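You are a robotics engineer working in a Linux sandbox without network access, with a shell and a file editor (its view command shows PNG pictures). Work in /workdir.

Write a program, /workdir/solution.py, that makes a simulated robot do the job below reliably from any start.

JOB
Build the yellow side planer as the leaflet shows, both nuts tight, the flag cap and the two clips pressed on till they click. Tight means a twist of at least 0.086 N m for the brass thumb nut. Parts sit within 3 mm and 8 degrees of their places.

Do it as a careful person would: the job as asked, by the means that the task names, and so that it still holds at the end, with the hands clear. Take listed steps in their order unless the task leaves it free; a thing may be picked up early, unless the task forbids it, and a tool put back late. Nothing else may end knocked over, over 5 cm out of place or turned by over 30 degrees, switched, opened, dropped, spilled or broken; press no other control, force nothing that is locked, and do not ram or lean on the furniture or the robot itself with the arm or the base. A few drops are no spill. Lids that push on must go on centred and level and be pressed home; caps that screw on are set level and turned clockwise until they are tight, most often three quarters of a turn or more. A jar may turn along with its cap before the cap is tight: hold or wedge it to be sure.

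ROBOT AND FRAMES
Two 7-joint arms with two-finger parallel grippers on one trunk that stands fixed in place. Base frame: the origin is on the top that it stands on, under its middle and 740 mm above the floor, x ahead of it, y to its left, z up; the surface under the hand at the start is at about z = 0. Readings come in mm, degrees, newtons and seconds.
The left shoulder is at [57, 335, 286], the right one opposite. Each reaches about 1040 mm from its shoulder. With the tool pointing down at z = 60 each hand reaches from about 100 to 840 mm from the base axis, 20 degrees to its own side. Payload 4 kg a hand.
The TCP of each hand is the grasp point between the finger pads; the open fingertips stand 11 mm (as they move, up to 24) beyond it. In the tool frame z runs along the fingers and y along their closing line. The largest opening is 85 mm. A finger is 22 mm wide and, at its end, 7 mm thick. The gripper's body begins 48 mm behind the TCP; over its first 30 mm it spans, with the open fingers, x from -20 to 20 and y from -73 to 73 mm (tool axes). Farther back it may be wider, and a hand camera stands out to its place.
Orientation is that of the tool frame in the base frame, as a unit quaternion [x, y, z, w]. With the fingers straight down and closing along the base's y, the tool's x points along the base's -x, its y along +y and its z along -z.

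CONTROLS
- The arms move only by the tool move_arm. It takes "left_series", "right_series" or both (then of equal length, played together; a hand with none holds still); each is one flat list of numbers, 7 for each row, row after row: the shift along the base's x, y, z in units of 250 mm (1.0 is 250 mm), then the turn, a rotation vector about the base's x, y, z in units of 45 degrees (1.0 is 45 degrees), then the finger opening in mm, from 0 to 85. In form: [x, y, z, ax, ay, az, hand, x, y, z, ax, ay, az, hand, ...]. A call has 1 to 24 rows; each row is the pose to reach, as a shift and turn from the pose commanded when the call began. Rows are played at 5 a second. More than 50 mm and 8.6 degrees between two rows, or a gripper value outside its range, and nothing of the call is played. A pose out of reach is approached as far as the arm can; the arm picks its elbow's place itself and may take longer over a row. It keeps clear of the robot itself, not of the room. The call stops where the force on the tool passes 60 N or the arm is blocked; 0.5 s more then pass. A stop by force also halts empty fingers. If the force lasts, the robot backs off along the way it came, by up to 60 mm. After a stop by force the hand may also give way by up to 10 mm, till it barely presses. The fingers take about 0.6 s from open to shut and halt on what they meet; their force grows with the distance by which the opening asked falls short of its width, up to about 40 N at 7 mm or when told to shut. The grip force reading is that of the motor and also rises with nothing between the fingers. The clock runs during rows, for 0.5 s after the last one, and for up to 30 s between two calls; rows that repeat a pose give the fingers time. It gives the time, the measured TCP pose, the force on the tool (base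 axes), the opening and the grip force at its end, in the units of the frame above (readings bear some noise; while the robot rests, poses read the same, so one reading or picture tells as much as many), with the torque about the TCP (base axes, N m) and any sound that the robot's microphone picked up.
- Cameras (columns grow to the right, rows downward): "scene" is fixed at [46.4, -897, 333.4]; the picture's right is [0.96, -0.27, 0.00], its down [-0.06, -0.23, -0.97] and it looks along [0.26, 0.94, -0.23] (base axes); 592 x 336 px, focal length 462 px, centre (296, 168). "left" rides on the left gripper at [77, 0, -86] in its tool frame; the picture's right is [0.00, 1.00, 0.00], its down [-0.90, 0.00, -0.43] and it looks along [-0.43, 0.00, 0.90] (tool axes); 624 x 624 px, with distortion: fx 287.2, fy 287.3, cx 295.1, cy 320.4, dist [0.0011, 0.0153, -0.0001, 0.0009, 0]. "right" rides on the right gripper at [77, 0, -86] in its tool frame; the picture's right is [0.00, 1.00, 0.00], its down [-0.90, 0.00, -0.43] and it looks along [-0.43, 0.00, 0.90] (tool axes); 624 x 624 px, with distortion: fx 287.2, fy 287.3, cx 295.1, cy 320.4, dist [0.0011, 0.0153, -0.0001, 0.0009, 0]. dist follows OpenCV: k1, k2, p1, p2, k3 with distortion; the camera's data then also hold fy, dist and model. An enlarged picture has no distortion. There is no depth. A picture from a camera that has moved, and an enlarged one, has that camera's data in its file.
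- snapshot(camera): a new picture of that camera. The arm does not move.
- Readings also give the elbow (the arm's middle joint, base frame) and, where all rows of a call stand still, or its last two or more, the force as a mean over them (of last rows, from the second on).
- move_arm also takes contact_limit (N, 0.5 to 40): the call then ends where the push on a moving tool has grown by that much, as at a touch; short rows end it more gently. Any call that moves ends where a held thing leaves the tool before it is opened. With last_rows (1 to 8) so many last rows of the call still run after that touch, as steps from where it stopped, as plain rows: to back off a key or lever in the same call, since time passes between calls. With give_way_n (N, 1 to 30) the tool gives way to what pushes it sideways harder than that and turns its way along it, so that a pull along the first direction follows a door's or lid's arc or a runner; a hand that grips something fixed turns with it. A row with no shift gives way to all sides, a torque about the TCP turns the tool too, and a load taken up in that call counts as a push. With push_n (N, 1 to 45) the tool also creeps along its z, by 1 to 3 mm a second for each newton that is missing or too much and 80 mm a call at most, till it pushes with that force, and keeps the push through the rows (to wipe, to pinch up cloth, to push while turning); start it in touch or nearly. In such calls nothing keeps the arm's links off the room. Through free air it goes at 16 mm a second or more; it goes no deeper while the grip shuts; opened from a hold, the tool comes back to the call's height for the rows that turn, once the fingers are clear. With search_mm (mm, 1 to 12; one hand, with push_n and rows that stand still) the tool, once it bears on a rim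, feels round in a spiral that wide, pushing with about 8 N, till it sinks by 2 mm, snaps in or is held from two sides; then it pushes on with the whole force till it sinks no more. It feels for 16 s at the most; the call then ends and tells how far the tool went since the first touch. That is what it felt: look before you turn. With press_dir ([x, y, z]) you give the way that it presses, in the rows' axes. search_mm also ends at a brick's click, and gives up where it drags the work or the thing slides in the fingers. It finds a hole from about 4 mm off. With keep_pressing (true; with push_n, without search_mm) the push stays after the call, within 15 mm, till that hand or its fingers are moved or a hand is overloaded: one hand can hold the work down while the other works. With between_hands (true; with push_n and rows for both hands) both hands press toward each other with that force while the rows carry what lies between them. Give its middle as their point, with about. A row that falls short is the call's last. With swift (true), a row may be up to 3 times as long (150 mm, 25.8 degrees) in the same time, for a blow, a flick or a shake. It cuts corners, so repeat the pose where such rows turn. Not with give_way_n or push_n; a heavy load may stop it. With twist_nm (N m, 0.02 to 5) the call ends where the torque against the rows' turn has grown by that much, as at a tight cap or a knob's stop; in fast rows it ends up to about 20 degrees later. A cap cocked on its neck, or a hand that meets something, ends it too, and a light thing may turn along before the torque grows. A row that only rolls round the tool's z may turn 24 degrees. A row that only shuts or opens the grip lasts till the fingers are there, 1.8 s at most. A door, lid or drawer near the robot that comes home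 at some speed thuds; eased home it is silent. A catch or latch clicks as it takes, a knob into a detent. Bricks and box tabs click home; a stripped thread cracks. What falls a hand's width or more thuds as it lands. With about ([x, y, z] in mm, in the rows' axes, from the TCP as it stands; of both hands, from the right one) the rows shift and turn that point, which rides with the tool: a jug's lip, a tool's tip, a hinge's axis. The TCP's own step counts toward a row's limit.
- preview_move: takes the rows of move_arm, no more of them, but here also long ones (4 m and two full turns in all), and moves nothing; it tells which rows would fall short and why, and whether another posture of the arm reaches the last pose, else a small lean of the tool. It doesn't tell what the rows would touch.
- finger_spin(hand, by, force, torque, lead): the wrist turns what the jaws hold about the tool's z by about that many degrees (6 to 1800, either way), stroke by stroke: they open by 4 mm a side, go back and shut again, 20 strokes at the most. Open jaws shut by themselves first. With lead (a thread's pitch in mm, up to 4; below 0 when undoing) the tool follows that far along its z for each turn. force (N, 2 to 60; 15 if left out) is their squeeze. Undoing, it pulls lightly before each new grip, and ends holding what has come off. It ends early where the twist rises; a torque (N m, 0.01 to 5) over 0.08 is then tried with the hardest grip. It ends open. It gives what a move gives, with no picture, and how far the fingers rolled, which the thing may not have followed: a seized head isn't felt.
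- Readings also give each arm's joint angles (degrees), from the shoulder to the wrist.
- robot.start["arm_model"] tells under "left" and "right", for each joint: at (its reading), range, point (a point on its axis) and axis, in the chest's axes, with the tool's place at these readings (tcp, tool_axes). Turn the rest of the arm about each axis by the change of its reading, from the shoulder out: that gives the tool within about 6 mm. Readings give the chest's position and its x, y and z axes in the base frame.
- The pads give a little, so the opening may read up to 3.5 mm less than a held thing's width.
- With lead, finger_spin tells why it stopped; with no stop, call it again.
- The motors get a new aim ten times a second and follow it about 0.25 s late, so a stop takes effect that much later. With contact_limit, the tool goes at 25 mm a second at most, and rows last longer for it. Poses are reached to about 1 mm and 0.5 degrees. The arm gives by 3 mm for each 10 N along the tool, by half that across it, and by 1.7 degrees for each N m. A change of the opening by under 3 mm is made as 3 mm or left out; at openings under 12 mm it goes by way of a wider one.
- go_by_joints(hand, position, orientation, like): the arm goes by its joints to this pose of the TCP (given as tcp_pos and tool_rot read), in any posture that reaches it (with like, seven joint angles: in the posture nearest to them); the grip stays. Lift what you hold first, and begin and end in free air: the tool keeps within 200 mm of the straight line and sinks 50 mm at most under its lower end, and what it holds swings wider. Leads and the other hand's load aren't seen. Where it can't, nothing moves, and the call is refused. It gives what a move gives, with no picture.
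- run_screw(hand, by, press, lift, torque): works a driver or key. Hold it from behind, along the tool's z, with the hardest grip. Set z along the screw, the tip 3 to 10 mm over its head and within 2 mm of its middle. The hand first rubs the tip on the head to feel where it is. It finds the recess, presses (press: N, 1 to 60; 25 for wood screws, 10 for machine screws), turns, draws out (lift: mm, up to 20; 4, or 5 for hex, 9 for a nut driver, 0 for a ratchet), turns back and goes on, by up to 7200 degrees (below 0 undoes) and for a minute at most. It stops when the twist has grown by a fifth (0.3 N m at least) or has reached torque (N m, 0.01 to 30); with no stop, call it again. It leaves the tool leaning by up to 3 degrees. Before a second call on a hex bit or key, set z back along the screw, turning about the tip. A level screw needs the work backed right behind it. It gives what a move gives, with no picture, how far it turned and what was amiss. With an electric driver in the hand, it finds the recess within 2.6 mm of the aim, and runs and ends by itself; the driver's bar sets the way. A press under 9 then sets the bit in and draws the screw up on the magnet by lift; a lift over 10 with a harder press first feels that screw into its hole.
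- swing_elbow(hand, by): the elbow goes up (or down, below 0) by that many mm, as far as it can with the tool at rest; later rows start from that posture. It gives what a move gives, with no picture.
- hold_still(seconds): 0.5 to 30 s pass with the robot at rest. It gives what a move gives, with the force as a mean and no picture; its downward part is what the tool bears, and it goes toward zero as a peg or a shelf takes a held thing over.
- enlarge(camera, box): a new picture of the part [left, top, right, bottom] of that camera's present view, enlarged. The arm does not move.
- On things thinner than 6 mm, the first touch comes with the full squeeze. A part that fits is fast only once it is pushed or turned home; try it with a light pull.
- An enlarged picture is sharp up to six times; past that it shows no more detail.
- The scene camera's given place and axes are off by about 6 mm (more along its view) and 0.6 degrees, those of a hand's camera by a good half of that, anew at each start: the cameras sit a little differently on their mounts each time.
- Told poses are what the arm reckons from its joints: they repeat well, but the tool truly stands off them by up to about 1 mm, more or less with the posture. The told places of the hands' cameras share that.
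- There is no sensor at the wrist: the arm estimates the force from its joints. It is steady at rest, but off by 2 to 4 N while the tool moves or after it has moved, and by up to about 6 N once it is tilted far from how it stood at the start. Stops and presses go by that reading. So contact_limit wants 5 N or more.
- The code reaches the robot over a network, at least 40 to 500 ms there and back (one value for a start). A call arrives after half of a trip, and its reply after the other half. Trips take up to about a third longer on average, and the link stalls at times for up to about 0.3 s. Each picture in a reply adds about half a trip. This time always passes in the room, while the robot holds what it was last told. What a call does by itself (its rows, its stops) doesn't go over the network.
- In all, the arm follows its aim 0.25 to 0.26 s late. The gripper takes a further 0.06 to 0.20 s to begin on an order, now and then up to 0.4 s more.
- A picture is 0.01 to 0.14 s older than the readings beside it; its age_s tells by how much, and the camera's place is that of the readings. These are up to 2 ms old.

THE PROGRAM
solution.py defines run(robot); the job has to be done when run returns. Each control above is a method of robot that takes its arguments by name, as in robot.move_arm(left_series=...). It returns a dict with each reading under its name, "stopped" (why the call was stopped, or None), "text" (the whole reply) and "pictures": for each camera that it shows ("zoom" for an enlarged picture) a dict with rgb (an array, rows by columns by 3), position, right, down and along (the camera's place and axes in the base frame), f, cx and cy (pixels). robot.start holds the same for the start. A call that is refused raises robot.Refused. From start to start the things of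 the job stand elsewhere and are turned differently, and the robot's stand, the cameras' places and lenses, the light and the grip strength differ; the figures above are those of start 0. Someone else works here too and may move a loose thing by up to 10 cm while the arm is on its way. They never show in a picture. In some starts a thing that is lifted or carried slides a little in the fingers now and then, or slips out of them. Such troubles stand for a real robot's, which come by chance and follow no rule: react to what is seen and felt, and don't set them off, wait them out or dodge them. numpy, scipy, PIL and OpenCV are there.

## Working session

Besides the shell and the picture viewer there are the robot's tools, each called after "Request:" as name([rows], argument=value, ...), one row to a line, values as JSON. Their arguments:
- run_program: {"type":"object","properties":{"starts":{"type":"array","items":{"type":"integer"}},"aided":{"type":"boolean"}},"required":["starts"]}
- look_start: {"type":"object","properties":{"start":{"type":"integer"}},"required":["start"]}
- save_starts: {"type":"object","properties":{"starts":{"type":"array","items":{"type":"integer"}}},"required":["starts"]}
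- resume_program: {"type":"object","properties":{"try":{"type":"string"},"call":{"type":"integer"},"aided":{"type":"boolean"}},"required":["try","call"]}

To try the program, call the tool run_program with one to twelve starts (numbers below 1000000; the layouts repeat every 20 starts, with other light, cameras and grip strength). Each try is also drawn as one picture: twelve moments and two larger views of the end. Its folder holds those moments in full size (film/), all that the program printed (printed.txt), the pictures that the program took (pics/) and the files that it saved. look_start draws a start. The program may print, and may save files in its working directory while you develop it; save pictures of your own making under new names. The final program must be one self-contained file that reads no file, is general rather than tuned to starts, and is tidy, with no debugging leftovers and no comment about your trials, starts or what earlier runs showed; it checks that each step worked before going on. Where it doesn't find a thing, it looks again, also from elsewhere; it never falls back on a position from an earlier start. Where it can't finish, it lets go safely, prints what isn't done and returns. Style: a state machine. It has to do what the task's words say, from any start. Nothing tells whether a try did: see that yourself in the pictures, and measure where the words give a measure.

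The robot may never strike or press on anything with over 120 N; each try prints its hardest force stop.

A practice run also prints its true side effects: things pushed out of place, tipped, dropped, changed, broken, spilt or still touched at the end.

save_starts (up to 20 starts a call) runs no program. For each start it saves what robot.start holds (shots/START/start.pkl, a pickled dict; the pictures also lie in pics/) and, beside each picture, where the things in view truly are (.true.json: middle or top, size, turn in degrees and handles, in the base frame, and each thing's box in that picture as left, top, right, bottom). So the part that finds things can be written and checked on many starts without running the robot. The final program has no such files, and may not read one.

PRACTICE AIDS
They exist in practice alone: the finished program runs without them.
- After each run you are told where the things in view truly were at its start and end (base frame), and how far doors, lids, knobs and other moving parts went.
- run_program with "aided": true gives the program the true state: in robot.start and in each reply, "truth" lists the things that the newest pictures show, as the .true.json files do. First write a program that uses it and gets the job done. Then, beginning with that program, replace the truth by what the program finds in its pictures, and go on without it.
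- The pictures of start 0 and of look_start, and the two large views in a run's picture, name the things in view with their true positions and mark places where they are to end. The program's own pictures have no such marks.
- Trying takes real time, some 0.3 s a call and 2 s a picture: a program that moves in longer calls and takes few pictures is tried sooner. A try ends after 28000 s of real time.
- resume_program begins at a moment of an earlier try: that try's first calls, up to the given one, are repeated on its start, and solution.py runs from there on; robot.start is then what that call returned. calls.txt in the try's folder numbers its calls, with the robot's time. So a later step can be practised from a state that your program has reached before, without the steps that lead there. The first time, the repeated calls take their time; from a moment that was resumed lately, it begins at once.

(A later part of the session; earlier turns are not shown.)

Request:
run_program(starts=[212,213,214,215,216,217,218,219,220,221,222,223])

```text
start 212: the program ran to its end; ended at 2240 s after 763 calls; force stops 0; side effects: none; picture: runs/045_start212/film.png
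truly, at the start (base frame, mm): ballast slug middle [331.0, 290.0, 27.0], turned 162.0 degrees; ballast slug middle [166.0, 219.0, 27.0], turned -123.0 degrees; ballast slug middle [144.0, 291.0, 9.0], turned 24.0 degrees; ballast slug middle [165.0, 184.0, 27.0], turned 173.0 degrees; short foam float middle [104.0, 212.0, 9.0], turned -16.0 degrees; long foam float middle [285.0, 180.0, 27.0], turned -90.0 degrees; planer cover middle [405.0, 205.0, 33.0], turned -90.0 degrees; tow arm middle [407.0, -175.0, 48.0], turned 43.0 degrees; tail bracket middle [486.0, -406.0, 25.0], turned 1.0 degrees; strike flag middle [327.0, -294.0, 31.0], turned -180.0 degrees; red release clip middle [216.0, -253.0, 25.0], turned -10.0 degrees; blue release clip middle [142.0, -378.0, 7.0], turned 150.0 degrees; brass thumb nut middle [351.0, 51.0, 25.0], turned -148.0 degrees; brass thumb nut middle [104.0, -171.0, 7.0], turned -139.0 degrees; flag cap middle [138.0, -215.0, 6.0], turned 50.0 degrees; planer hull middle [280.0, -40.0, 39.0], turned -90.0 degrees
truly, at the end (base frame, mm): ballast slug middle [249.0, -130.0, 31.0], turned 164.0 degrees; long foam float middle [293.0, -77.0, 31.0], turned -90.0 degrees; planer cover middle [281.0, -39.0, 47.0], turned -90.0 degrees; tow arm middle [293.0, 9.0, 74.0], turned -90.0 degrees; tail bracket middle [294.0, -130.0, 60.0], turned -92.0 degrees; strike flag middle [342.0, -78.0, 48.0], turned -91.0 degrees; red release clip middle [293.0, 29.0, 116.0], turned -90.0 degrees; blue release clip middle [295.0, -111.0, 88.0], turned 91.0 degrees; brass thumb nut middle [293.0, -9.0, 57.0], turned -111.0 degrees; brass thumb nut middle [294.0, -147.0, 57.0], turned -155.0 degrees
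== RAKE left c9.7 lean 40 by [ -0. -90.] 4s
GRASP: the fingers did not shut on the short foam float
GRASP: the fingers did not shut on the tail bracket
GRASP: the fingers did not shut on the tail bracket
GRASP: the fingers did not shut on the tail bracket
== RAKE right c6.6 lean 40 by [ -0. -90.] 2s
The planer is built.
calls 763 pics 262 real 3949s cpu 257s

start 213: the program ran to its end; ended at 1585 s after 618 calls; force stops 0; side effects: none; picture: runs/045_start213/film.png
truly, at the start (base frame, mm): ballast slug middle [387.0, 203.0, 27.0], turned 172.0 degrees; ballast slug middle [153.0, 143.0, 9.0], turned -141.0 degrees; ballast slug middle [188.0, 189.0, 9.0], turned -147.0 degrees; ballast slug middle [259.0, 229.0, 27.0], turned 150.0 degrees; short foam float middle [235.0, 294.0, 27.0], turned 88.0 degrees; long foam float middle [333.0, 140.0, 27.0], turned -3.0 degrees; planer cover middle [455.0, 205.0, 33.0], turned -90.0 degrees; tow arm middle [479.0, -44.0, 48.0], turned -116.0 degrees; tail bracket middle [463.0, -307.0, 34.0], turned 141.0 degrees; strike flag middle [377.0, -294.0, 31.0], turned -180.0 degrees; red release clip middle [171.0, -245.0, 7.0], turned -64.0 degrees; blue release clip middle [185.0, -378.0, 7.0], turned 162.0 degrees; brass thumb nut middle [478.0, -118.0, 25.0], turned -56.0 degrees; brass thumb nut middle [158.0, -188.0, 7.0], turned 75.0 degrees; flag cap middle [235.0, -4.0, 24.0], turned 174.0 degrees; planer leaflet middle [624.0, -70.0, 133.0], turned -90.0 degrees
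truly, at the end (base frame, mm): ballast slug middle [298.0, -129.0, 31.0], turned 177.0 degrees; ballast slug middle [299.0, -79.0, 31.0], turned -141.0 degrees; ballast slug middle [300.0, 21.0, 31.0], turned 155.0 degrees; short foam float middle [344.0, 26.0, 31.0], turned 89.0 degrees; long foam float middle [343.0, -77.0, 31.0], turned -91.0 degrees; planer cover middle [331.0, -39.0, 47.0], turned -91.0 degrees; tow arm middle [344.0, 9.0, 74.0], turned -90.0 degrees; tail bracket middle [343.0, -130.0, 60.0], turned -92.0 degrees; strike flag middle [392.0, -79.0, 48.0], turned -91.0 degrees; red release clip middle [344.0, 29.0, 116.0], turned 89.0 degrees; blue release clip middle [343.0, -111.0, 88.0], turned 89.0 degrees; brass thumb nut middle [344.0, -10.0, 57.0], turned -76.0 degrees; brass thumb nut middle [342.0, -148.0, 57.0], turned 57.0 degrees; flag cap middle [338.0, -59.0, 60.0], turned 179.0 degrees
GRASP: the fingers did not shut on the slug
GRASP: the fingers did not shut on the long foam float
CARRY: the left arm was stopped: stopped in row 4 (left hand): the held thing left the tool; the commanded pose is now the measured one
== RAKE right c2.5 lean 30 by [-23.3 -86.9] 3s
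The planer is built.
calls 618 pics 200 real 3109s cpu 115s

start 214: the program ran to its end; ended at 1269 s after 484 calls; force stops 0; side effects: none; picture: runs/045_start214/film.png
truly, at the start (base frame, mm): ballast slug middle [192.0, 292.0, 9.0], turned 140.0 degrees; ballast slug middle [201.0, 190.0, 9.0], turned 79.0 degrees; ballast slug middle [155.0, 285.0, 9.0], turned -94.0 degrees; ballast slug middle [164.0, 233.0, 9.0], turned 23.0 degrees; short foam float middle [223.0, 243.0, 27.0], turned 86.0 degrees; long foam float middle [318.0, 178.0, 27.0], turned 93.0 degrees; planer cover middle [455.0, 205.0, 33.0], turned -90.0 degrees; tow arm middle [416.0, 19.0, 48.0], turned 99.0 degrees; tail bracket middle [346.0, -382.0, 34.0], turned -177.0 degrees; strike flag middle [377.0, -294.0, 31.0], turned -180.0 degrees; red release clip middle [187.0, -208.0, 8.0], turned -108.0 degrees; blue release clip middle [185.0, -371.0, 7.0], turned 97.0 degrees; brass thumb nut middle [404.0, -107.0, 25.0], turned 91.0 degrees; brass thumb nut middle [231.0, -307.0, 25.0], turned -27.0 degrees; planer leaflet middle [628.0, -52.0, 133.0], turned -90.0 degrees; planer hull middle [330.0, -40.0, 39.0], turned -90.0 degrees
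truly, at the end (base frame, mm): short foam float middle [343.0, 26.0, 31.0], turned 90.0 degrees; long foam float middle [344.0, -76.0, 31.0], turned 90.0 degrees; planer cover middle [330.0, -39.0, 47.0], turned -90.0 degrees; tow arm middle [343.0, 9.0, 74.0], turned -89.0 degrees; tail bracket middle [343.0, -130.0, 60.0], turned -91.0 degrees; strike flag middle [392.0, -78.0, 48.0], turned -90.0 degrees; red release clip middle [342.0, 29.0, 116.0], turned 90.0 degrees; blue release clip middle [343.0, -111.0, 88.0], turned -90.0 degrees; brass thumb nut middle [343.0, -9.0, 57.0], turned 8.0 degrees; brass thumb nut middle [343.0, -147.0, 57.0], turned -45.0 degrees
GRASP: the left arm was stopped: stopped in row 4 (left hand): the held thing left the tool; the commanded pose is now the measured one
The planer is built.
calls 484 pics 147 real 2887s cpu 155s

start 215: the program ran to its end; ended at 1558 s after 640 calls; force stops 0; side effects: none; picture: runs/045_start215/film.png
truly, at the start (base frame, mm): ballast slug middle [176.0, 277.0, 7.0], turned 89.0 degrees; ballast slug middle [389.0, 199.0, 27.0], turned 11.0 degrees; ballast slug middle [182.0, 345.0, 9.0], turned 175.0 degrees; ballast slug middle [336.0, 189.0, 27.0], turned -43.0 degrees; short foam float middle [269.0, 341.0, 27.0], turned 178.0 degrees; long foam float middle [164.0, 202.0, 19.0], turned -180.0 degrees; planer cover middle [455.0, 255.0, 33.0], turned -90.0 degrees; tow arm middle [414.0, -148.0, 48.0], turned 166.0 degrees; tail bracket middle [493.0, -359.0, 34.0], turned -13.0 degrees; strike flag middle [377.0, -244.0, 31.0], turned -180.0 degrees; red release clip middle [316.0, -238.0, 25.0], turned -62.0 degrees; blue release clip middle [269.0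, -303.0, 25.0], turned 23.0 degrees; brass thumb nut middle [491.0, -87.0, 25.0], turned -112.0 degrees; brass thumb nut middle [259.0, -17.0, 25.0], turned -84.0 degrees; planer hull middle [330.0, 10.0, 39.0], turned -90.0 degrees; planer project board middle [360.0, 10.0, 14.0], turned -90.0 degrees
truly, at the end (base frame, mm): ballast slug middle [300.0, -30.0, 31.0], turned -7.0 degrees; ballast slug middle [300.0, -80.0, 31.0], turned -37.0 degrees; planer cover middle [330.0, 10.0, 47.0], turned -90.0 degrees; tow arm middle [343.0, 58.0, 74.0], turned -89.0 degrees; tail bracket middle [344.0, -80.0, 60.0], turned -91.0 degrees; strike flag middle [392.0, -29.0, 48.0], turned -90.0 degrees; red release clip middle [342.0, 78.0, 116.0], turned 90.0 degrees; blue release clip middle [345.0, -62.0, 88.0], turned 90.0 degrees; brass thumb nut middle [344.0, 40.0, 57.0], turned -140.0 degrees; brass thumb nut middle [344.0, -98.0, 57.0], turned -106.0 degrees
GRASP: the left arm was stopped: stopped in row 4 (left hand): the held thing left the tool; the commanded pose is now the measured one
CARRY: the left arm was stopped: stopped in row 8 (left hand): the held thing left the tool; the commanded pose is now the measured one
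GRASP: the slug has slipped out of the fingers
GRASP: the right arm was stopped: stopped in row 4 (right hand): the held thing left the tool; the commanded pose is now the measured one
CARRY: the right arm was stopped: stopped in row 7 (right hand): the held thing left the tool; the commanded pose is now the measured one
CARRY: the right arm was stopped: stopped in row 6 (right hand): the held thing left the tool; the commanded pose is now the measured one
GRASP: the left arm was stopped: stopped in row 4 (left hand): the held thing left the tool; the commanded pose is now the measured one
The planer is built.
calls 640 pics 196 real 3191s cpu 164s

start 216: the program ran to its end; ended at 1458 s after 591 calls; force stops 0; side effects: none; picture: runs/045_start216/film.png
truly, at the start (base frame, mm): ballast slug middle [334.0, 193.0, 27.0], turned -134.0 degrees; short foam float middle [137.0, 126.0, 18.0], turned 175.0 degrees; long foam float middle [249.0, 178.0, 27.0], turned 124.0 degrees; planer cover middle [405.0, 105.0, 33.0], turned -90.0 degrees; tow arm middle [434.0, -148.0, 48.0], turned 25.0 degrees; tail bracket middle [305.0, -518.0, 34.0], turned -17.0 degrees; strike flag middle [327.0, -394.0, 31.0], turned -180.0 degrees; red release clip middle [148.0, -240.0, 7.0], turned 15.0 degrees; blue release clip middle [233.0, -517.0, 25.0], turned -123.0 degrees; brass thumb nut middle [393.0, -85.0, 25.0], turned 159.0 degrees; brass thumb nut middle [252.0, -396.0, 25.0], turned 19.0 degrees; flag cap middle [213.0, -199.0, 24.0], turned -47.0 degrees; planer leaflet middle [577.0, -128.0, 133.0], turned -89.0 degrees; planer hull middle [280.0, -140.0, 39.0], turned -90.0 degrees; planer project board middle [310.0, -140.0,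 14.0], turned -90.0 degrees; blue fishing t-shirt middle [355.0, -659.0, 35.0], its own corners (two of the hem, then the upper outer ends) [[360.0, -578.0, 2.0], [378.0, -654.0, 1.0], [257.0, -675.0, 1.0], [428.0, -598.0, 3.0]], the middle of its top edge [303.0, -751.0, 2.0], 17% lying open
truly, at the end (base frame, mm): ballast slug middle [248.0, -179.0, 31.0], turned -140.0 degrees; long foam float middle [293.0, -177.0, 31.0], turned 90.0 degrees; planer cover middle [280.0, -140.0, 47.0], turned -90.0 degrees; tow arm middle [294.0, -91.0, 74.0], turned -91.0 degrees; tail bracket middle [293.0, -230.0, 60.0], turned -92.0 degrees; strike flag middle [341.0, -179.0, 48.0], turned -91.0 degrees; red release clip middle [294.0, -72.0, 116.0], turned 89.0 degrees; blue release clip middle [293.0, -212.0, 88.0], turned -90.0 degrees; brass thumb nut middle [293.0, -110.0, 57.0], turned 147.0 degrees; brass thumb nut middle [292.0, -247.0, 57.0], turned 10.0 degrees; flag cap middle [288.0, -160.0, 60.0], turned -37.0 degrees
== RAKE left c3.6 lean 20 by [-45.   77.9] 2s
== RAKE left c3.7 lean 10 by [-23.3  86.9] 2s
APPROACH: the red clip is not where it was seen
The planer is built.
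calls 591 pics 169 real 3219s cpu 137s

start 217: the program ran to its end; ended at 1996 s after 727 calls; force stops 0; side effects: none; picture: runs/045_start217/film.png
truly, at the start (base frame, mm): short foam float middle [122.0, 142.0, 9.0], turned -113.0 degrees; long foam float middle [279.0, 212.0, 27.0], turned 81.0 degrees; planer cover middle [405.0, 205.0, 33.0], turned -90.0 degrees; tow arm middle [386.0, -53.0, 48.0], turned -19.0 degrees; tail bracket middle [445.0, -286.0, 34.0], turned -84.0 degrees; strike flag middle [327.0, -294.0, 31.0], turned -180.0 degrees; red release clip middle [128.0, -269.0, 7.0], turned 40.0 degrees; blue release clip middle [223.0, -353.0, 25.0], turned -139.0 degrees; brass thumb nut middle [442.0, 10.0, 25.0], turned 22.0 degrees; brass thumb nut middle [251.0, -197.0, 25.0], turned 85.0 degrees; planer leaflet middle [575.0, -40.0, 133.0], turned -90.0 degrees; planer hull middle [280.0, -40.0, 39.0], turned -90.0 degrees; planer project board middle [310.0, -40.0, 14.0], turned -90.0 degrees
truly, at the end (base frame, mm): long foam float middle [293.0, -77.0, 31.0], turned 91.0 degrees; planer cover middle [280.0, -40.0, 47.0], turned -89.0 degrees; tow arm middle [292.0, 9.0, 74.0], turned -90.0 degrees; tail bracket middle [295.0, -130.0, 60.0], turned -90.0 degrees; strike flag middle [342.0, -78.0, 48.0], turned -90.0 degrees; red release clip middle [292.0, 28.0, 116.0], turned 90.0 degrees; blue release clip middle [295.0, -112.0, 88.0], turned -86.0 degrees; brass thumb nut middle [292.0, -10.0, 57.0], turned -3.0 degrees; brass thumb nut middle [294.0, -148.0, 57.0], turned 65.0 degrees
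GRASP: the right arm was stopped: stopped in row 4 (right hand): the held thing left the tool; the commanded pose is now the measured one
== RAKE None 1s
== RAKE None 0s
GRASP: the fingers did not shut on the slug
CARRY: the right arm was stopped: stopped in row 4 (right hand): the held thing left the tool; the commanded pose is now the measured one
== RAKE None 4s
GRASP: the right arm was stopped: stopped in row 4 (right hand): the held thing left the tool; the commanded pose is now the measured one
GRASP: the tow arm has slipped out of the fingers
CARRY: the right arm was stopped: stopped in row 4 (right hand): the held thing left the tool; the commanded pose is now the measured one
GRASP: the right arm was stopped: stopped in row 4 (right hand): the held thing left the tool; the commanded pose is now the measured one
== NO PLAN red clip 48s
== RAKE right c7.2 lean 50 by [-23.3  86.9] 11s
GRASP: the fingers did not shut on the blue clip
The planer is built.
calls 727 pics 233 real 3945s cpu 291s

start 218: the program ran to its end; ended at 1122 s after 464 calls; force stops 0; side effects: none; picture: runs/045_start218/film.png
truly, at the start (base frame, mm): ballast slug middle [150.0, 180.0, 9.0], turned -1.0 degrees; ballast slug middle [217.0, 239.0, 27.0], turned -15.0 degrees; ballast slug middle [283.0, 218.0, 27.0], turned 75.0 degrees; ballast slug middle [228.0, 196.0, 27.0], turned 76.0 degrees; short foam float middle [335.0, 300.0, 27.0], turned -90.0 degrees; long foam float middle [335.0, 180.0, 27.0], turned -90.0 degrees; planer cover middle [455.0, 205.0, 33.0], turned -90.0 degrees; tow arm middle [462.0, -231.0, 48.0], turned 76.0 degrees; tail bracket middle [388.0, -409.0, 34.0], turned -12.0 degrees; strike flag middle [377.0, -294.0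, 31.0], turned -180.0 degrees; red release clip middle [254.0, -143.0, 25.0], turned 85.0 degrees; blue release clip middle [235.0, -326.0, 25.0], turned -45.0 degrees; brass thumb nut middle [426.0, -114.0, 25.0], turned 113.0 degrees; brass thumb nut middle [273.0, -190.0, 25.0], turned -21.0 degrees; flag cap middle [200.0, -131.0, 6.0], turned -98.0 degrees; planer leaflet middle [631.0, -59.0, 133.0], turned -88.0 degrees
truly, at the end (base frame, mm): ballast slug middle [297.0, -129.0, 31.0], turned -5.0 degrees; ballast slug middle [300.0, 21.0, 31.0], turned -15.0 degrees; ballast slug middle [298.0, -79.0, 31.0], turned 68.0 degrees; ballast slug middle [299.0, -29.0, 31.0], turned 81.0 degrees; short foam float middle [344.0, 26.0, 31.0], turned -91.0 degrees; long foam float middle [342.0, -77.0, 31.0], turned -91.0 degrees; planer cover middle [330.0, -40.0, 47.0], turned -91.0 degrees; tow arm middle [344.0, 9.0, 74.0], turned -90.0 degrees; tail bracket middle [341.0, -130.0, 60.0], turned -91.0 degrees; strike flag middle [391.0, -80.0, 48.0], turned -91.0 degrees; red release clip middle [344.0, 28.0, 116.0], turned 88.0 degrees; blue release clip middle [342.0, -112.0, 88.0], turned 89.0 degrees; brass thumb nut middle [344.0, -10.0, 57.0], turned 95.0 degrees; brass thumb nut middle [341.0, -148.0, 57.0], turned -30.0 degrees; flag cap middle [338.0, -60.0, 60.0], turned -95.0 degrees
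The planer is built.
calls 464 pics 137 real 2706s cpu 70s

start 219: the program ran to its end; ended at 1169 s after 479 calls; force stops 0; side effects: none; picture: runs/045_start219/film.png
truly, at the start (base frame, mm): ballast slug middle [265.0, 272.0, 27.0], turned 165.0 degrees; ballast slug middle [385.0, 152.0, 27.0], turned -79.0 degrees; ballast slug middle [212.0, 236.0, 27.0], turned -95.0 degrees; ballast slug middle [150.0, 172.0, 9.0], turned 117.0 degrees; short foam float middle [342.0, 294.0, 27.0], turned -128.0 degrees; long foam float middle [335.0, 180.0, 27.0], turned -90.0 degrees; planer cover middle [455.0, 205.0, 33.0], turned -90.0 degrees; tow arm middle [456.0, -219.0, 48.0], turned 156.0 degrees; tail bracket middle [467.0, -351.0, 34.0], turned 54.0 degrees; strike flag middle [376.0, -294.0, 31.0], turned -180.0 degrees; red release clip middle [218.0, -307.0, 25.0], turned -29.0 degrees; blue release clip middle [223.0, -386.0, 25.0], turned 46.0 degrees; brass thumb nut middle [398.0, 35.0, 25.0], turned -92.0 degrees; brass thumb nut middle [184.0, -133.0, 7.0], turned 137.0 degrees; flag cap middle [157.0, -201.0, 6.0], turned -60.0 degrees; planer hull middle [330.0, -40.0, 39.0], turned -90.0 degrees
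truly, at the end (base frame, mm): ballast slug middle [299.0, -29.0, 31.0], turned 162.0 degrees; ballast slug middle [298.0, -129.0, 31.0], turned -84.0 degrees; ballast slug middle [299.0, 21.0, 31.0], turned -97.0 degrees; ballast slug middle [298.0, -80.0, 31.0], turned 120.0 degrees; short foam float middle [344.0, 25.0, 31.0], turned -91.0 degrees; long foam float middle [343.0, -78.0, 31.0], turned -91.0 degrees; planer cover middle [330.0, -39.0, 47.0], turned -91.0 degrees; tow arm middle [344.0, 9.0, 74.0], turned -93.0 degrees; tail bracket middle [342.0, -130.0, 60.0], turned -93.0 degrees; strike flag middle [391.0, -79.0, 48.0], turned -91.0 degrees; red release clip middle [345.0, 29.0, 116.0], turned -91.0 degrees; blue release clip middle [343.0, -111.0, 88.0], turned -90.0 degrees; brass thumb nut middle [342.0, -148.0, 57.0], turned -119.0 degrees; brass thumb nut middle [343.0, -10.0, 57.0], turned 50.0 degrees; flag cap middle [338.0, -59.0, 60.0], turned -60.0 degrees
The planer is built.
calls 479 pics 144 real 2835s cpu 61s

start 220: the program ran to its end; ended at 1179 s after 463 calls; force stops 0; side effects: none; picture: runs/045_start220/film.png
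truly, at the start (base frame, mm): ballast slug middle [163.0, 206.0, 9.0], turned -47.0 degrees; ballast slug middle [190.0, 150.0, 9.0], turned -174.0 degrees; ballast slug middle [196.0, 221.0, 9.0], turned 10.0 degrees; ballast slug middle [282.0, 214.0, 27.0], turned 62.0 degrees; short foam float middle [335.0, 300.0, 27.0], turned -90.0 degrees; long foam float middle [335.0, 180.0, 27.0], turned -90.0 degrees; planer cover middle [448.0, 211.0, 33.0], turned 89.0 degrees; tow arm middle [472.0, -8.0, 48.0], turned -37.0 degrees; tail bracket middle [494.0, -303.0, 34.0], turned 34.0 degrees; strike flag middle [376.0, -294.0, 31.0], turned -180.0 degrees; red release clip middle [214.0, -39.0, 25.0], turned 115.0 degrees; blue release clip middle [283.0, -398.0, 25.0], turned 159.0 degrees; brass thumb nut middle [413.0, -118.0, 25.0], turned -87.0 degrees; brass thumb nut middle [212.0, -125.0, 25.0], turned 116.0 degrees; flag cap middle [152.0, -14.0, 6.0], turned 167.0 degrees; planer leaflet middle [638.0, -43.0, 133.0], turned -90.0 degrees
truly, at the end (base frame, mm): ballast slug middle [298.0, -30.0, 31.0], turned -36.0 degrees; ballast slug middle [299.0, -130.0, 31.0], turned 178.0 degrees; ballast slug middle [298.0, 20.0, 31.0], turned 8.0 degrees; ballast slug middle [299.0, -80.0, 31.0], turned 59.0 degrees; short foam float middle [342.0, 25.0, 31.0], turned -90.0 degrees; long foam float middle [342.0, -77.0, 31.0], turned -90.0 degrees; planer cover middle [330.0, -40.0, 47.0], turned -90.0 degrees; tow arm middle [342.0, 9.0, 74.0], turned -90.0 degrees; tail bracket middle [343.0, -130.0, 60.0], turned -90.0 degrees; strike flag middle [392.0, -78.0, 48.0], turned -90.0 degrees; red release clip middle [343.0, 28.0, 116.0], turned 90.0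 degrees; blue release clip middle [343.0, -111.0, 88.0], turned -89.0 degrees; brass thumb nut middle [343.0, -148.0, 57.0], turned -90.0 degrees; brass thumb nut middle [342.0, -10.0, 57.0], turned 110.0 degrees; flag cap middle [338.0, -60.0, 60.0], turned 161.0 degrees
CARRY: the left arm was stopped: stopped in row 4 (left hand): the held thing left the tool; the commanded pose is now the measured one
The planer is built.
calls 463 pics 142 real 2754s cpu 67s

start 221: the program ran to its end; ended at 1316 s after 552 calls; force stops 0; side effects: none; picture: runs/045_start221/film.png
truly, at the start (base frame, mm): ballast slug middle [319.0, 222.0, 27.0], turned -146.0 degrees; ballast slug middle [382.0, 238.0, 27.0], turned 179.0 degrees; ballast slug middle [272.0, 219.0, 27.0], turned -54.0 degrees; ballast slug middle [387.0, 270.0, 27.0], turned 113.0 degrees; short foam float middle [335.0, 350.0, 27.0], turned -90.0 degrees; long foam float middle [167.0, 275.0, 9.0], turned -108.0 degrees; planer cover middle [455.0, 255.0, 33.0], turned -90.0 degrees; tow arm middle [465.0, -63.0, 48.0], turned 58.0 degrees; tail bracket middle [509.0, -350.0, 34.0], turned 93.0 degrees; strike flag middle [377.0, -244.0, 31.0], turned -180.0 degrees; red release clip middle [198.0, -248.0, 18.0], turned -97.0 degrees; blue release clip middle [167.0, -292.0, 7.0], turned -87.0 degrees; brass thumb nut middle [415.0, 44.0, 25.0], turned 72.0 degrees; brass thumb nut middle [195.0, -57.0, 7.0], turned -10.0 degrees; flag cap middle [200.0, -132.0, 6.0], turned -107.0 degrees; planer leaflet middle [627.0, 0.0, 133.0], turned -89.0 degrees
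truly, at the end (base frame, mm): ballast slug middle [299.0, 20.0, 31.0], turned -145.0 degrees; ballast slug middle [300.0, -80.0, 31.0], turned 178.0 degrees; ballast slug middle [298.0, 70.0, 31.0], turned -48.0 degrees; ballast slug middle [299.0, -30.0, 31.0], turned 115.0 degrees; short foam float middle [342.0, 76.0, 31.0], turned -89.0 degrees; long foam float middle [344.0, -27.0, 31.0], turned -89.0 degrees; planer cover middle [330.0, 11.0, 47.0], turned -89.0 degrees; tow arm middle [343.0, 59.0, 74.0], turned -92.0 degrees; tail bracket middle [344.0, -80.0, 60.0], turned -89.0 degrees; strike flag middle [392.0, -27.0, 48.0], turned -89.0 degrees; red release clip middle [343.0, 79.0, 116.0], turned -89.0 degrees; blue release clip middle [344.0, -61.0, 88.0], turned -89.0 degrees; brass thumb nut middle [343.0, 41.0, 57.0], turned 57.0 degrees; brass thumb nut middle [345.0, -97.0, 57.0], turned -22.0 degrees; flag cap middle [338.0, -9.0, 60.0], turned -100.0 degrees
GRASP: the fingers did not shut on the red clip
The planer is built.
calls 552 pics 164 real 3011s cpu 90s

start 222: the program ran to its end; ended at 1531 s after 566 calls; force stops 0; side effects: none; picture: runs/045_start222/film.png
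truly, at the start (base frame, mm): ballast slug middle [316.0, 235.0, 27.0], turned 55.0 degrees; ballast slug middle [135.0, 205.0, 9.0], turned -176.0 degrees; ballast slug middle [121.0, 242.0, 9.0], turned 23.0 degrees; ballast slug middle [117.0, 209.0, 9.0], turned 3.0 degrees; short foam float middle [129.0, 122.0, 9.0], turned -163.0 degrees; long foam float middle [286.0, 148.0, 27.0], turned 113.0 degrees; planer cover middle [405.0, 155.0, 33.0], turned -90.0 degrees; tow arm middle [446.0, -280.0, 48.0], turned -91.0 degrees; tail bracket middle [450.0, -396.0, 34.0], turned -38.0 degrees; strike flag middle [326.0, -344.0, 31.0], turned -180.0 degrees; red release clip middle [134.0, -161.0, 7.0], turned -106.0 degrees; blue release clip middle [176.0, -424.0, 25.0], turned -132.0 degrees; brass thumb nut middle [374.0, -200.0, 25.0], turned 14.0 degrees; brass thumb nut middle [112.0, -255.0, 7.0], turned 137.0 degrees; flag cap middle [179.0, -239.0, 24.0], turned 109.0 degrees; planer leaflet middle [575.0, -90.0, 133.0], turned -90.0 degrees
truly, at the end (base frame, mm): ballast slug middle [248.0, -180.0, 31.0], turned 54.0 degrees; long foam float middle [293.0, -127.0, 31.0], turned 90.0 degrees; planer cover middle [280.0, -90.0, 47.0], turned -90.0 degrees; tow arm middle [293.0, -41.0, 74.0], turned -88.0 degrees; tail bracket middle [293.0, -180.0, 60.0], turned -90.0 degrees; strike flag middle [341.0, -129.0, 48.0], turned -91.0 degrees; red release clip middle [292.0, -22.0, 116.0], turned -91.0 degrees; blue release clip middle [293.0, -162.0, 88.0], turned -90.0 degrees; brass thumb nut middle [293.0, -59.0, 57.0], turned -10.0 degrees; brass thumb nut middle [293.0, -197.0, 57.0], turned -164.0 degrees; flag cap middle [288.0, -110.0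, 60.0], turned 117.0 degrees
GRASP: the fingers met something on their way down to the slug
GRASP: the right arm was stopped: stopped in row 3 (right hand): the held thing left the tool; the commanded pose is now the measured one
The planer is built.
calls 566 pics 192 real 3278s cpu 243s

start 223: the program ran to its end; ended at 1249 s after 489 calls; force stops 0; side effects: none; picture: runs/045_start223/film.png
truly, at the start (base frame, mm): ballast slug middle [336.0, 299.0, 27.0], turned -156.0 degrees; ballast slug middle [204.0, 254.0, 27.0], turned 26.0 degrees; short foam float middle [285.0, 300.0, 27.0], turned -90.0 degrees; long foam float middle [285.0, 180.0, 27.0], turned -90.0 degrees; planer cover middle [405.0, 205.0, 33.0], turned -90.0 degrees; tow arm middle [436.0, -162.0, 48.0], turned -98.0 degrees; tail bracket middle [441.0, -310.0, 34.0], turned 43.0 degrees; strike flag middle [326.0, -294.0, 31.0], turned -180.0 degrees; red release clip middle [149.0, -71.0, 18.0], turned -95.0 degrees; blue release clip middle [221.0, -340.0, 25.0], turned -23.0 degrees; brass thumb nut middle [397.0, -144.0, 25.0], turned -143.0 degrees; brass thumb nut middle [204.0, -145.0, 25.0], turned 1.0 degrees; flag cap middle [277.0, -267.0, 24.0], turned 136.0 degrees; planer leaflet middle [574.0, -44.0, 133.0], turned -90.0 degrees; planer hull middle [280.0, -40.0, 39.0], turned -90.0 degrees; planer project board middle [310.0, -40.0, 14.0], turned -90.0 degrees
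truly, at the end (base frame, mm): ballast slug middle [249.0, -130.0, 31.0], turned -151.0 degrees; short foam float middle [294.0, 25.0, 31.0], turned 0.0 degrees; long foam float middle [293.0, -77.0, 31.0], turned -90.0 degrees; planer cover middle [280.0, -40.0, 47.0], turned -90.0 degrees; tow arm middle [293.0, 8.0, 74.0], turned -90.0 degrees; tail bracket middle [293.0, -131.0, 60.0], turned -91.0 degrees; strike flag middle [341.0, -79.0, 48.0], turned -90.0 degrees; red release clip middle [293.0, 28.0, 116.0], turned -90.0 degrees; blue release clip middle [293.0, -112.0, 88.0], turned 90.0 degrees; brass thumb nut middle [294.0, -10.0, 57.0], turned -173.0 degrees; brass thumb nut middle [293.0, -148.0, 57.0], turned -19.0 degrees
The planer is built.
calls 489 pics 150 real 2934s cpu 119s
```

```bash
cd /workdir; grep -c "^ok" /tmp/drop1.txt; grep -v "^ok" /tmp/drop1.txt; grep -n "== \|^[A-Z_]*: " runs/045_start212/log.txt | cut -c1-170 | head -70
```

```text
61
DEAD 040_start209:458 flag at [ 362. -141.   22.] up[-0.0, -0.01, 1.0] 3s
   saved /tmp/drop_1_14.pk
DEAD 040_start205:374 flag at [ 379. -252.   28.] up[0.02, -0.19, 0.98] 2s
   saved /tmp/drop_1_21.pk
LOOP 039_start142:643 tail bracket at [ 437. -409.   25.] up[0.98, 0.0, -0.19] via via via via via via 89s
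   saved /tmp/drop_1_33.pk
DEAD 040_start205:374 flag at [ 379. -120.   26.] up[0.05, -0.03, 1.0] 6s
   saved /tmp/drop_1_55.pk
56:== slug[331.6 290.   27. ] up[-0. -0.  1.] l c0.2 lean 0/0 w15/27 g0.0   10s
84:== slug[165.8 183.8  27. ] up[-0.  0.  1.] r c0.3 lean 0/0 w15/27 g0.0   8s
114:== slug[166.7 218.7  27. ] up[0. 0. 1.] r c0.7 lean 10/10 w15/27 g0.0   8s
142:== slug[145.  290.4   9. ] up[0. 0. 1.] l c5.1 lean 45/45 w15/23 g1.0 VIA [400.6 -85.3  18. ] up[0. 0. 1.]  37s
143:== RAKE left c9.7 lean 40 by [ -0. -90.] 4s
174:== slug[129.6 217.7   9. ] up[ 0. -0.  1.] r c3.0 lean 20/20 w15/23 g0.6   4s
202:== long foam [285.5 179.9  27. ] up[ 0. -0.  1.] l c1.1 lean 0/0 w49/61 g0.0   1s
232:== short foam[ 94.8 195.3   9. ] up[-0.  0.  1.] r c1.4 lean 10/10 w49/61 g0.4   2s
245:GRASP: the fingers did not shut on the short foam float
283:== short foam[ 93.7 195.5   9. ] up[-0. -0.  1.] r c1.4 lean 10/10 w49/61 g0.4   2s
327:== cover[405.3 205.1  33.3] up[ 0. -0.  1.] l c0.5 lean 0/0 w10/22 g0.0   0s
359:== tow arm[ 408.6 -175.4   47.4] up[-0.  0.  1.] r c0.3 lean 0/0 w12/24 g0.0   0s
391:== tail brack[ 485.  -406.2   24.2] up[0.  0.4 0.9] r c0.5 lean 11/10 w12/30 g0.0   0s
406:GRASP: the fingers did not shut on the tail bracket
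450:== tail brack[ 486.6 -407.2   23. ] up[0.  0.4 0.9] r c0.7 lean 11/10 w12/30 g0.0   0s
465:GRASP: the fingers did not shut on the tail bracket
504:== tail brack[ 486.5 -407.3   23.3] up[0.  0.4 0.9] r c1.3 lean 9/30 w12/24 g0.0   0s
519:GRASP: the fingers did not shut on the tail bracket
557:== tail brack[ 486.6 -407.6   23.7] up[0.1 0.4 0.9] r c1.2 lean 21/0 w12/24 g0.4   0s
589:== thumb nut[351.8  51.   24.3] up[-0.  0.  1.] l c0.5 lean 0/0 w18/30 g0.2   2s
655:== thumb nut[ 105.1 -171.1    6.3] up[ 0. -0.  1.] l c1.3 lean 0/0 w18/30 g0.2   1s
716:== flag[ 326.3 -293.7   29.7] up[-0.  0.  1.] r c0.6 lean 0/0 w16/28 g0.2   0s
749:== flag cap[ 138.6 -215.1    6. ] up[ 0. -0.  1.] l c1.5 lean 10/10 w14/26 g0.2   2s
785:== red clip[ 216.4 -253.4   25.1] up[-1.  0. -0.] l c1.1 lean 8/10 w15/27 g0.2 VIA [400.9 145.6  25.9] up[-1.  0.  0.]  1s
808:== red clip[400.9 124.7  25.9] up[-1.  0.  0.] l c3.5 lean 37/53 w15/27 g0.2   0s
846:== blue clip[ 142.2 -377.6    8. ] up[-1.  0. -0.] r c10.1 lean 37/37 w42/54 g4.2 VIA [390.5 106.7  25.9] up[-1.  0.  0.] skew 5s
847:== RAKE right c6.6 lean 40 by [ -0. -90.] 2s
874:== blue clip[ 157.9 -433.6    7.6] up[-1. -0. -0.] r c2.0 lean 28/30 w15/27 g0.2 VIA [401.  103.9  25.9] up[-1.  0.  0.]  1s
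898:== blue clip[400.9 124.7  25.9] up[-1.  0.  0.] l c3.3 lean 30/60 w15/27 g0.2   0s
```

```bash
cd /workdir; sed -n 391,410p runs/045_start212/log.txt | cut -c1-220; sed -n 450,466p runs/045_start212/log.txt | cut -c1-220; sed -n 504,520p runs/045_start212/log.txt | cut -c1-220; sed -n 557,588p runs/045_start212/log.txt | cut -c1-220; sed -n 232,246p runs/045_start212/log.txt | cut -c1-220
```

```text
== tail brack[ 485.  -406.2   24.2] up[0.  0.4 0.9] r c0.5 lean 11/10 w12/30 g0.0   0s
[APPROACH #305 t799]
  #306 t801 move_a3 r  p[293.9  28.1 217.5] F[ 0.5 -1.3 -1.8] M[0.23, 0.2, -0.17] w19.6 g0.1  
  #307 t809 go_by_ r  p[ 470.7 -406.4  217.2] F[-0.1 -0.5 -0.6] M[0.1, 0.05, -0.08] w19.6 g0.0 dq[ 0.1 -0.2 -0.  -0.2  0.1  0.3 -0.2] 
  #308 t811 move_a5 r  p[ 470.4 -406.8  102.7] F[ 1.8 -0.8 -1.8] M[0.18, 0.31, -0.08] w29.5 g0.1  
  #310 t814 move_a4 r  p[ 424.4 -360.   118.6] F[ 1.4 -1.5 -0.9] M[0.35, 0.18, -0.13] w29.5 g0.0  
  #312 t815 move_a3 r  p[ 470.8 -406.2  102.8] F[ 0.7 -0.1 -0.7] M[0.15, 0.18, -0.13] w29.5 g0.0  
   single tail brack[ 485.9 -406.5   22.8] up[0.  0.4 0.9] s0.90 f0.95 v0.98 w2.26 -> pair 2.5s
   confirm#312 tail brack[ 485.9 -406.4   22.7] up[0.  0.4 0.9] s0.86 f0.95 v0.95 w2.20 d[ 1.  -0.2 -1.5  0.  -0.3 -0. ]
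[GRASP #312 t815]
  #313 t819 move_a1 r  p[ 470.9 -405.9   91.8] F[ 0.4 -1.  -0.4] M[0.3, 0.01, -0.06] w29.5 g0.1  
  #314 t821 move_a9 r {'contact_limit': 10.0} p[ 471.5 -406.3   46.6] F[ 0.2 -1.5 -0.4] M[0.3, 0.05, 0.04] w29.5 g0.1  
   feel#314 free d[ 0.3  0.3 -0.  -0.1 -0.1  0. ] F[ 0.2 -1.5 -0.4]
  #315 t822 move_a1 r  p[ 471.3 -406.2   46.4] F[ 0.1 -1.6 -0.4] M[0.33, 0.02, 0.04] w16.8 g42.9  
  #316 t823 move_a1 r  p[ 471.3 -406.2   46.3] F[ 0.1 -1.5 -0.5] M[0.31, 0.01, 0.04] w30.4 g0.0  
GRASP: the fingers did not shut on the tail bracket
[RECOVER #316 t823]
[SURVEY #316 t823]
  #317 t825 move_a5 r  p[ 471.1 -406.8  218.1] F[ 0.  -1.9 -3. ] M[0.28, 0.02, -0.07] w30.4 g0.1  
  #318 t828 go_by_ r  p[ 253.5 -559.6  525.9] F[-0.4 -2.8 -1. ] M[0.34, -0.13, -0.09] w30.4 g0.1 dq[ 1.2  0.   1.  -0.4  0.3  0.4 -0.2] 
== tail brack[ 486.6 -407.2   23. ] up[0.  0.4 0.9] r c0.7 lean 11/10 w12/30 g0.0   0s
[APPROACH #365 t1003]
  #366 t1010 move_a1 r  p[ 329.8 -419.9  302.1] F[ 0.6 -1.1 -0.9] M[0.18, 0.11, -0.13] w30.4 g0.0  
  #367 t1024 go_by_ r  p[ 472.  -407.2  217.2] F[ 0.7 -0.6 -1.1] M[0.18, 0.11, -0.08] w30.4 g0.1 dq[ 0.9  0.2  1.6 -0.2 -0.7  0.7  0.8] 
  #368 t1026 move_a5 r  p[ 471.8 -407.4  102.1] F[ 1.7 -1.8 -0.5] M[0.22, 0.33, -0.19] w30.4 g0.0  
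  #370 t1029 move_a4 r  p[ 536.4 -407.4  116.7] F[ 0.9 -1.  -1.5] M[0.19, 0.17, -0.13] w30.4 g0.2  
  #372 t1030 move_a3 r  p[ 471.5 -407.5  102.4] F[ 1.  -2.2 -1.1] M[0.44, 0.32, -0.2] w30.4 g0.1  
   single tail brack[ 486.6 -406.7   22.3] up[0.  0.3 0.9] s0.98 f0.92 v0.95 w2.31 -> pair 2.3s
   confirm#372 tail brack[ 486.7 -406.7   22.1] up[-0.   0.3  0.9] s0.95 f0.97 v0.97 w2.29 d[ 0.4  0.2 -0.8 -1.1 -0.6  0.4]
[GRASP #372 t1030]
  #373 t1034 move_a1 r  p[ 471.6 -406.5   90.8] F[ 1.4 -1.3 -1.7] M[0.31, 0.35, -0.17] w24.4 g0.0  
  #374 t1036 move_a9 r {'contact_limit': 10.0} p[ 471.7 -406.6   45.9] F[ 1.8 -0.7 -2.2] M[0.17, 0.33, -0.17] w24.4 g0.2  
   feel#374 free d[-0.2  0.  -0.  -0.  -0.  -0.1] F[ 1.8 -0.7 -2.2]
  #375 t1038 move_a1 r  p[ 471.6 -406.2   45.9] F[ 1.8 -0.1 -1.6] M[0.11, 0.33, -0.12] w17.6 g43.2  
  #376 t1039 move_a1 r  p[ 471.6 -406.2   45.9] F[ 1.8 -0.3 -2. ] M[0.11, 0.31, -0.14] w24.0 g0.0  
GRASP: the fingers did not shut on the tail bracket
[RECOVER #376 t1039]
== tail brack[ 486.5 -407.3   23.3] up[0.  0.4 0.9] r c1.3 lean 9/30 w12/24 g0.0   0s
[APPROACH #420 t1221]
  #421 t1228 move_a1 r  p[ 330.2 -419.9  302.4] F[ 0.7 -0.7 -2.3] M[0.26, 0.17, -0.21] w24.0 g0.0  
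  #422 t1234 go_by_ r  p[ 465.6 -407.8  217.1] F[ 0.2 -1.5 -0.8] M[0.27, 0.07, -0.14] w24.0 g0.1 dq[ 2.1 -0.1  2.6 -0.2 -0.7  0.6  0.7] 
  #423 t1236 move_a5 r  p[ 465.5 -407.8  101.7] F[ 0.3 -2.5 -1.5] M[0.28, 0.03, -0.16] w24.0 g0.1  
  #425 t1238 move_a4 r  p[ 400.9 -407.5  117.7] F[ 0.3 -2.3 -1.7] M[0.33, 0.1, -0.14] w24.0 g0.0  
  #427 t1240 move_a3 r  p[ 465.7 -407.6  102.1] F[-0.3 -0.5  0.1] M[0.01, 0.0, -0.23] w24.0 g0.1  
   single tail brack[ 485.7 -406.6   22.5] up[0.  0.3 0.9] s0.92 f0.95 v0.95 w2.26 -> pair 2.4s
   confirm#427 tail brack[ 486.  -406.5   22.6] up[-0.   0.4  0.9] s0.94 f0.95 v0.95 w2.27 d[-0.4  0.5 -0.6 -1.1 -0.4  0.6]
[GRASP #427 t1240]
  #428 t1243 move_a1 r  p[ 464.6 -406.4   91.4] F[-0.6 -0.9 -0.9] M[0.08, 0.02, -0.17] w24.0 g0.1  
  #429 t1246 move_a9 r {'contact_limit': 10.0} p[ 465.4 -406.1   45.9] F[-0.3 -1.8  0.2] M[0.19, 0.01, -0.07] w24.0 g0.0  
   feel#429 free d[ 0.2  0.6 -0.6  0.  -0.3 -0. ] F[-0.3 -1.8  0.2]
  #430 t1247 move_a1 r  p[ 465.4 -406.    46.2] F[-0.2 -1.6  0.6] M[0.17, 0.04, -0.09] w18.0 g42.7  
  #431 t1248 move_a1 r  p[ 465.4 -406.    46.1] F[-0.2 -1.7  0.2] M[0.15, 0.04, -0.08] w23.6 g0.0  
GRASP: the fingers did not shut on the tail bracket
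[RECOVER #431 t1248]
== tail brack[ 486.6 -407.6   23.7] up[0.1 0.4 0.9] r c1.2 lean 21/0 w12/24 g0.4   0s
[APPROACH #474 t1423]
  #475 t1430 move_a1 r  p[ 330.  -419.8  302.4] F[-0.2 -2.  -1.1] M[0.3, -0.09, -0.14] w24.4 g0.1  
  #476 t1435 go_by_ r  p[ 475.6 -409.   217.3] F[ 0.5 -0.7 -1.4] M[0.15, 0.08, -0.12] w24.4 g0.1 dq[ 0.6 -0.   1.3 -0.3 -0.6  0.5  0.6] 
  #477 t1437 move_a5 r  p[ 475.8 -408.7  104.2] F[ 1.3 -0.8 -1.7] M[0.23, 0.29, -0.09] w24.4 g0.1  
  #479 t1440 move_a4 r  p[ 429.5 -362.3  119.9] F[ 2.3 -1.8 -2. ] M[0.46, 0.41, -0.15] w24.4 g0.1  
  #481 t1441 move_a3 r  p[ 475.8 -409.3  104.1] F[ 0.  -1.1 -2.7] M[0.36, 0.1, 0.0] w24.4 g0.0  
   single tail brack[ 485.9 -406.3   22.4] up[0.  0.4 0.9] s0.88 f0.95 v0.95 w2.22 -> pair 2.0s
   confirm#481 tail brack[ 486.  -406.3   22.7] up[0.  0.4 0.9] s0.81 f0.95 v0.97 w2.16 d[-0.5  0.5 -1.  -2.8 -0.   0.8]
[GRASP #481 t1441]
  #482 t1444 move_a1 r  p[ 475.7 -406.8   94.1] F[ 2.4 -1.6 -0.9] M[0.29, 0.41, -0.04] w24.4 g0.0  
  #483 t1447 move_a9 r {'contact_limit': 10.0} p[ 475.  -406.8   48.6] F[ 1.4 -2.2 -1.8] M[0.5, 0.26, -0.13] w24.4 g0.0  
   feel#483 free d[-0.3 -0.5 -0.   0.2 -0.2 -0.2] F[ 1.4 -2.2 -1.8]
  #484 t1448 move_a1 r  p[ 474.9 -406.8   48.5] F[ 0.4 -1.5 -2.4] M[0.39, 0.19, -0.08] w12.0 g43.0  
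  #485 t1449 move_a4 r  p[ 475.6 -406.8   74. ] F[ 1.4 -1.3 -2.3] M[0.21, 0.26, -0.1] w12.0 g42.7  
   inhand#486 d[ 0.4 -0.1 -0.5 -0.1 -0.6 -0.3] s0.96 n214 w12.0 0.1s
[CARRY #486 t1449]
  #487 t1455 move_a24 r  p[ 317.3 -123.   110.4] F[-0.2 -1.7 -0.1] M[0.27, 0.04, -0.11] w12.0 g42.2  
  #488 t1456 move_a3 r  p[ 293.3 -110.7  109.7] F[ 0.8 -1.9 -1.3] M[0.4, 0.11, -0.22] w12.0 g42.9  
[INSERT #488 t1456]
   base#489 d[ 0.3 -0.1 -1.   0.1 -0.  -0.1] s0.93/0.93 n149
   inhand#490 d[ 0.   0.  -0.1 -0.   0.1  0. ] s0.97 n211 w12.0 0.1s
  #491 t1458 move_a3 r  p[ 293.2 -110.7   97.2] F[ 0.8 -1.6 -1.6] M[0.36, 0.11, -0.12] w12.0 g42.4  
  #492 t1461 move_a8 r {'contact_limit': 8.0} p[ 293.7 -110.8   78.5] F[ 0.4 -0.5 -0.7] M[0.09, 0.29, -0.1] w12.0 g43.3  stopped in row 8 (right hand): the force on the tool changed by as much as was asked; the commanded
   feel#492 hit d[ 0.1 -0.2  3.  -0.3  0.3 -0.1] F[ 0.4 -0.5 -0.7]
   inhand#493 d[-0.2  0.   0.   0.1  0.6  0.1] s0.95 n197 w12.0 0.1s
   lower#493 ok h0.7 e0
[RELEASE #493 t1461]
  #494 t1462 move_a1 r  p[ 293.8 -110.8   78.4] F[ 0.6 -0.4 -1.4] M[0.1, 0.27, -0.12] w19.6 g0.0  
  #495 t1464 move_a3 r  p[ 293.1 -110.9  124. ] F[ 0.9 -1.8 -2.3] M[0.33, 0.21, -0.18] w19.6 g0.0  
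   seat#496 tail brack d[-0.2  0.   0.  -0.3 -0.1 -0.3] s0.98/0.98 n220
[CHOOSE #496 t1464]
== short foam[ 94.8 195.3   9. ] up[-0.  0.  1.] r c1.4 lean 10/10 w49/61 g0.4   2s
[APPROACH #177 t478]
  #178 t482 move_a3 l  p[293.5 -76.4 216.9] F[ 0.4 -0.4 -0.5] M[-0.04, 0.01, 0.05] w57.1 g0.0  
  #179 t485 go_by_ l  p[342.5 431.6 525.5] F[ 1.7 -0.5 -0.9] M[0.22, 0.22, 0.13] w57.1 g0.1 dq[ 3.3 -0.1  2.6 -0.3  0.4  0.3 -0.5] 
  #180 t493 go_by_ r  p[105.  187.5 216.7] F[ 1.7 -2.3 -0.4] M[0.35, 0.27, -0.12] w23.6 g0.2 dq[-0.3 -0.3 -0.5  0.2  0.4 -0.3 -0.3] 
  #181 t495 move_a6 r  p[105.6 187.   88.6] F[ 2.1 -1.  -1. ] M[0.26, 0.3, 0.01] w61.6 g0.1  
   confirm#182 short foam[ 94.7 195.7   8.5] up[-0.  0.  1.] s0.96 f0.87 v1.00 w2.22 d[-0.1  0.4 -0.5  0.1 -0.  -0.2]
[GRASP #182 t495]
  #183 t496 move_a1 r  p[105.6 187.4  78.7] F[ 0.5 -0.6 -0.7] M[0.14, 0.19, -0.07] w61.6 g0.0  
  #184 t499 move_a9 r {'contact_limit': 10.0} p[105.7 187.6  32.7] F[ 1.2 -0.1 -0.4] M[0.02, 0.2, 0.06] w61.6 g0.2  
   feel#184 free d[ 0.3 -0.2 -0.7 -0.1  0.   0.2] F[ 1.2 -0.1 -0.4]
  #185 t500 move_a1 r  p[105.9 188.6  34.6] F[ 0.8 -0.2  2.8] M[0.0, 0.08, 0.02] w33.6 g13.4  
  #186 t501 move_a1 r  p[105.  187.5  33.2] F[ 0.5 -0.5 -1.3] M[0.11, 0.07, 0.04] w61.2 g0.0  
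GRASP: the fingers did not shut on the short foam float
[RECOVER #186 t501]
```

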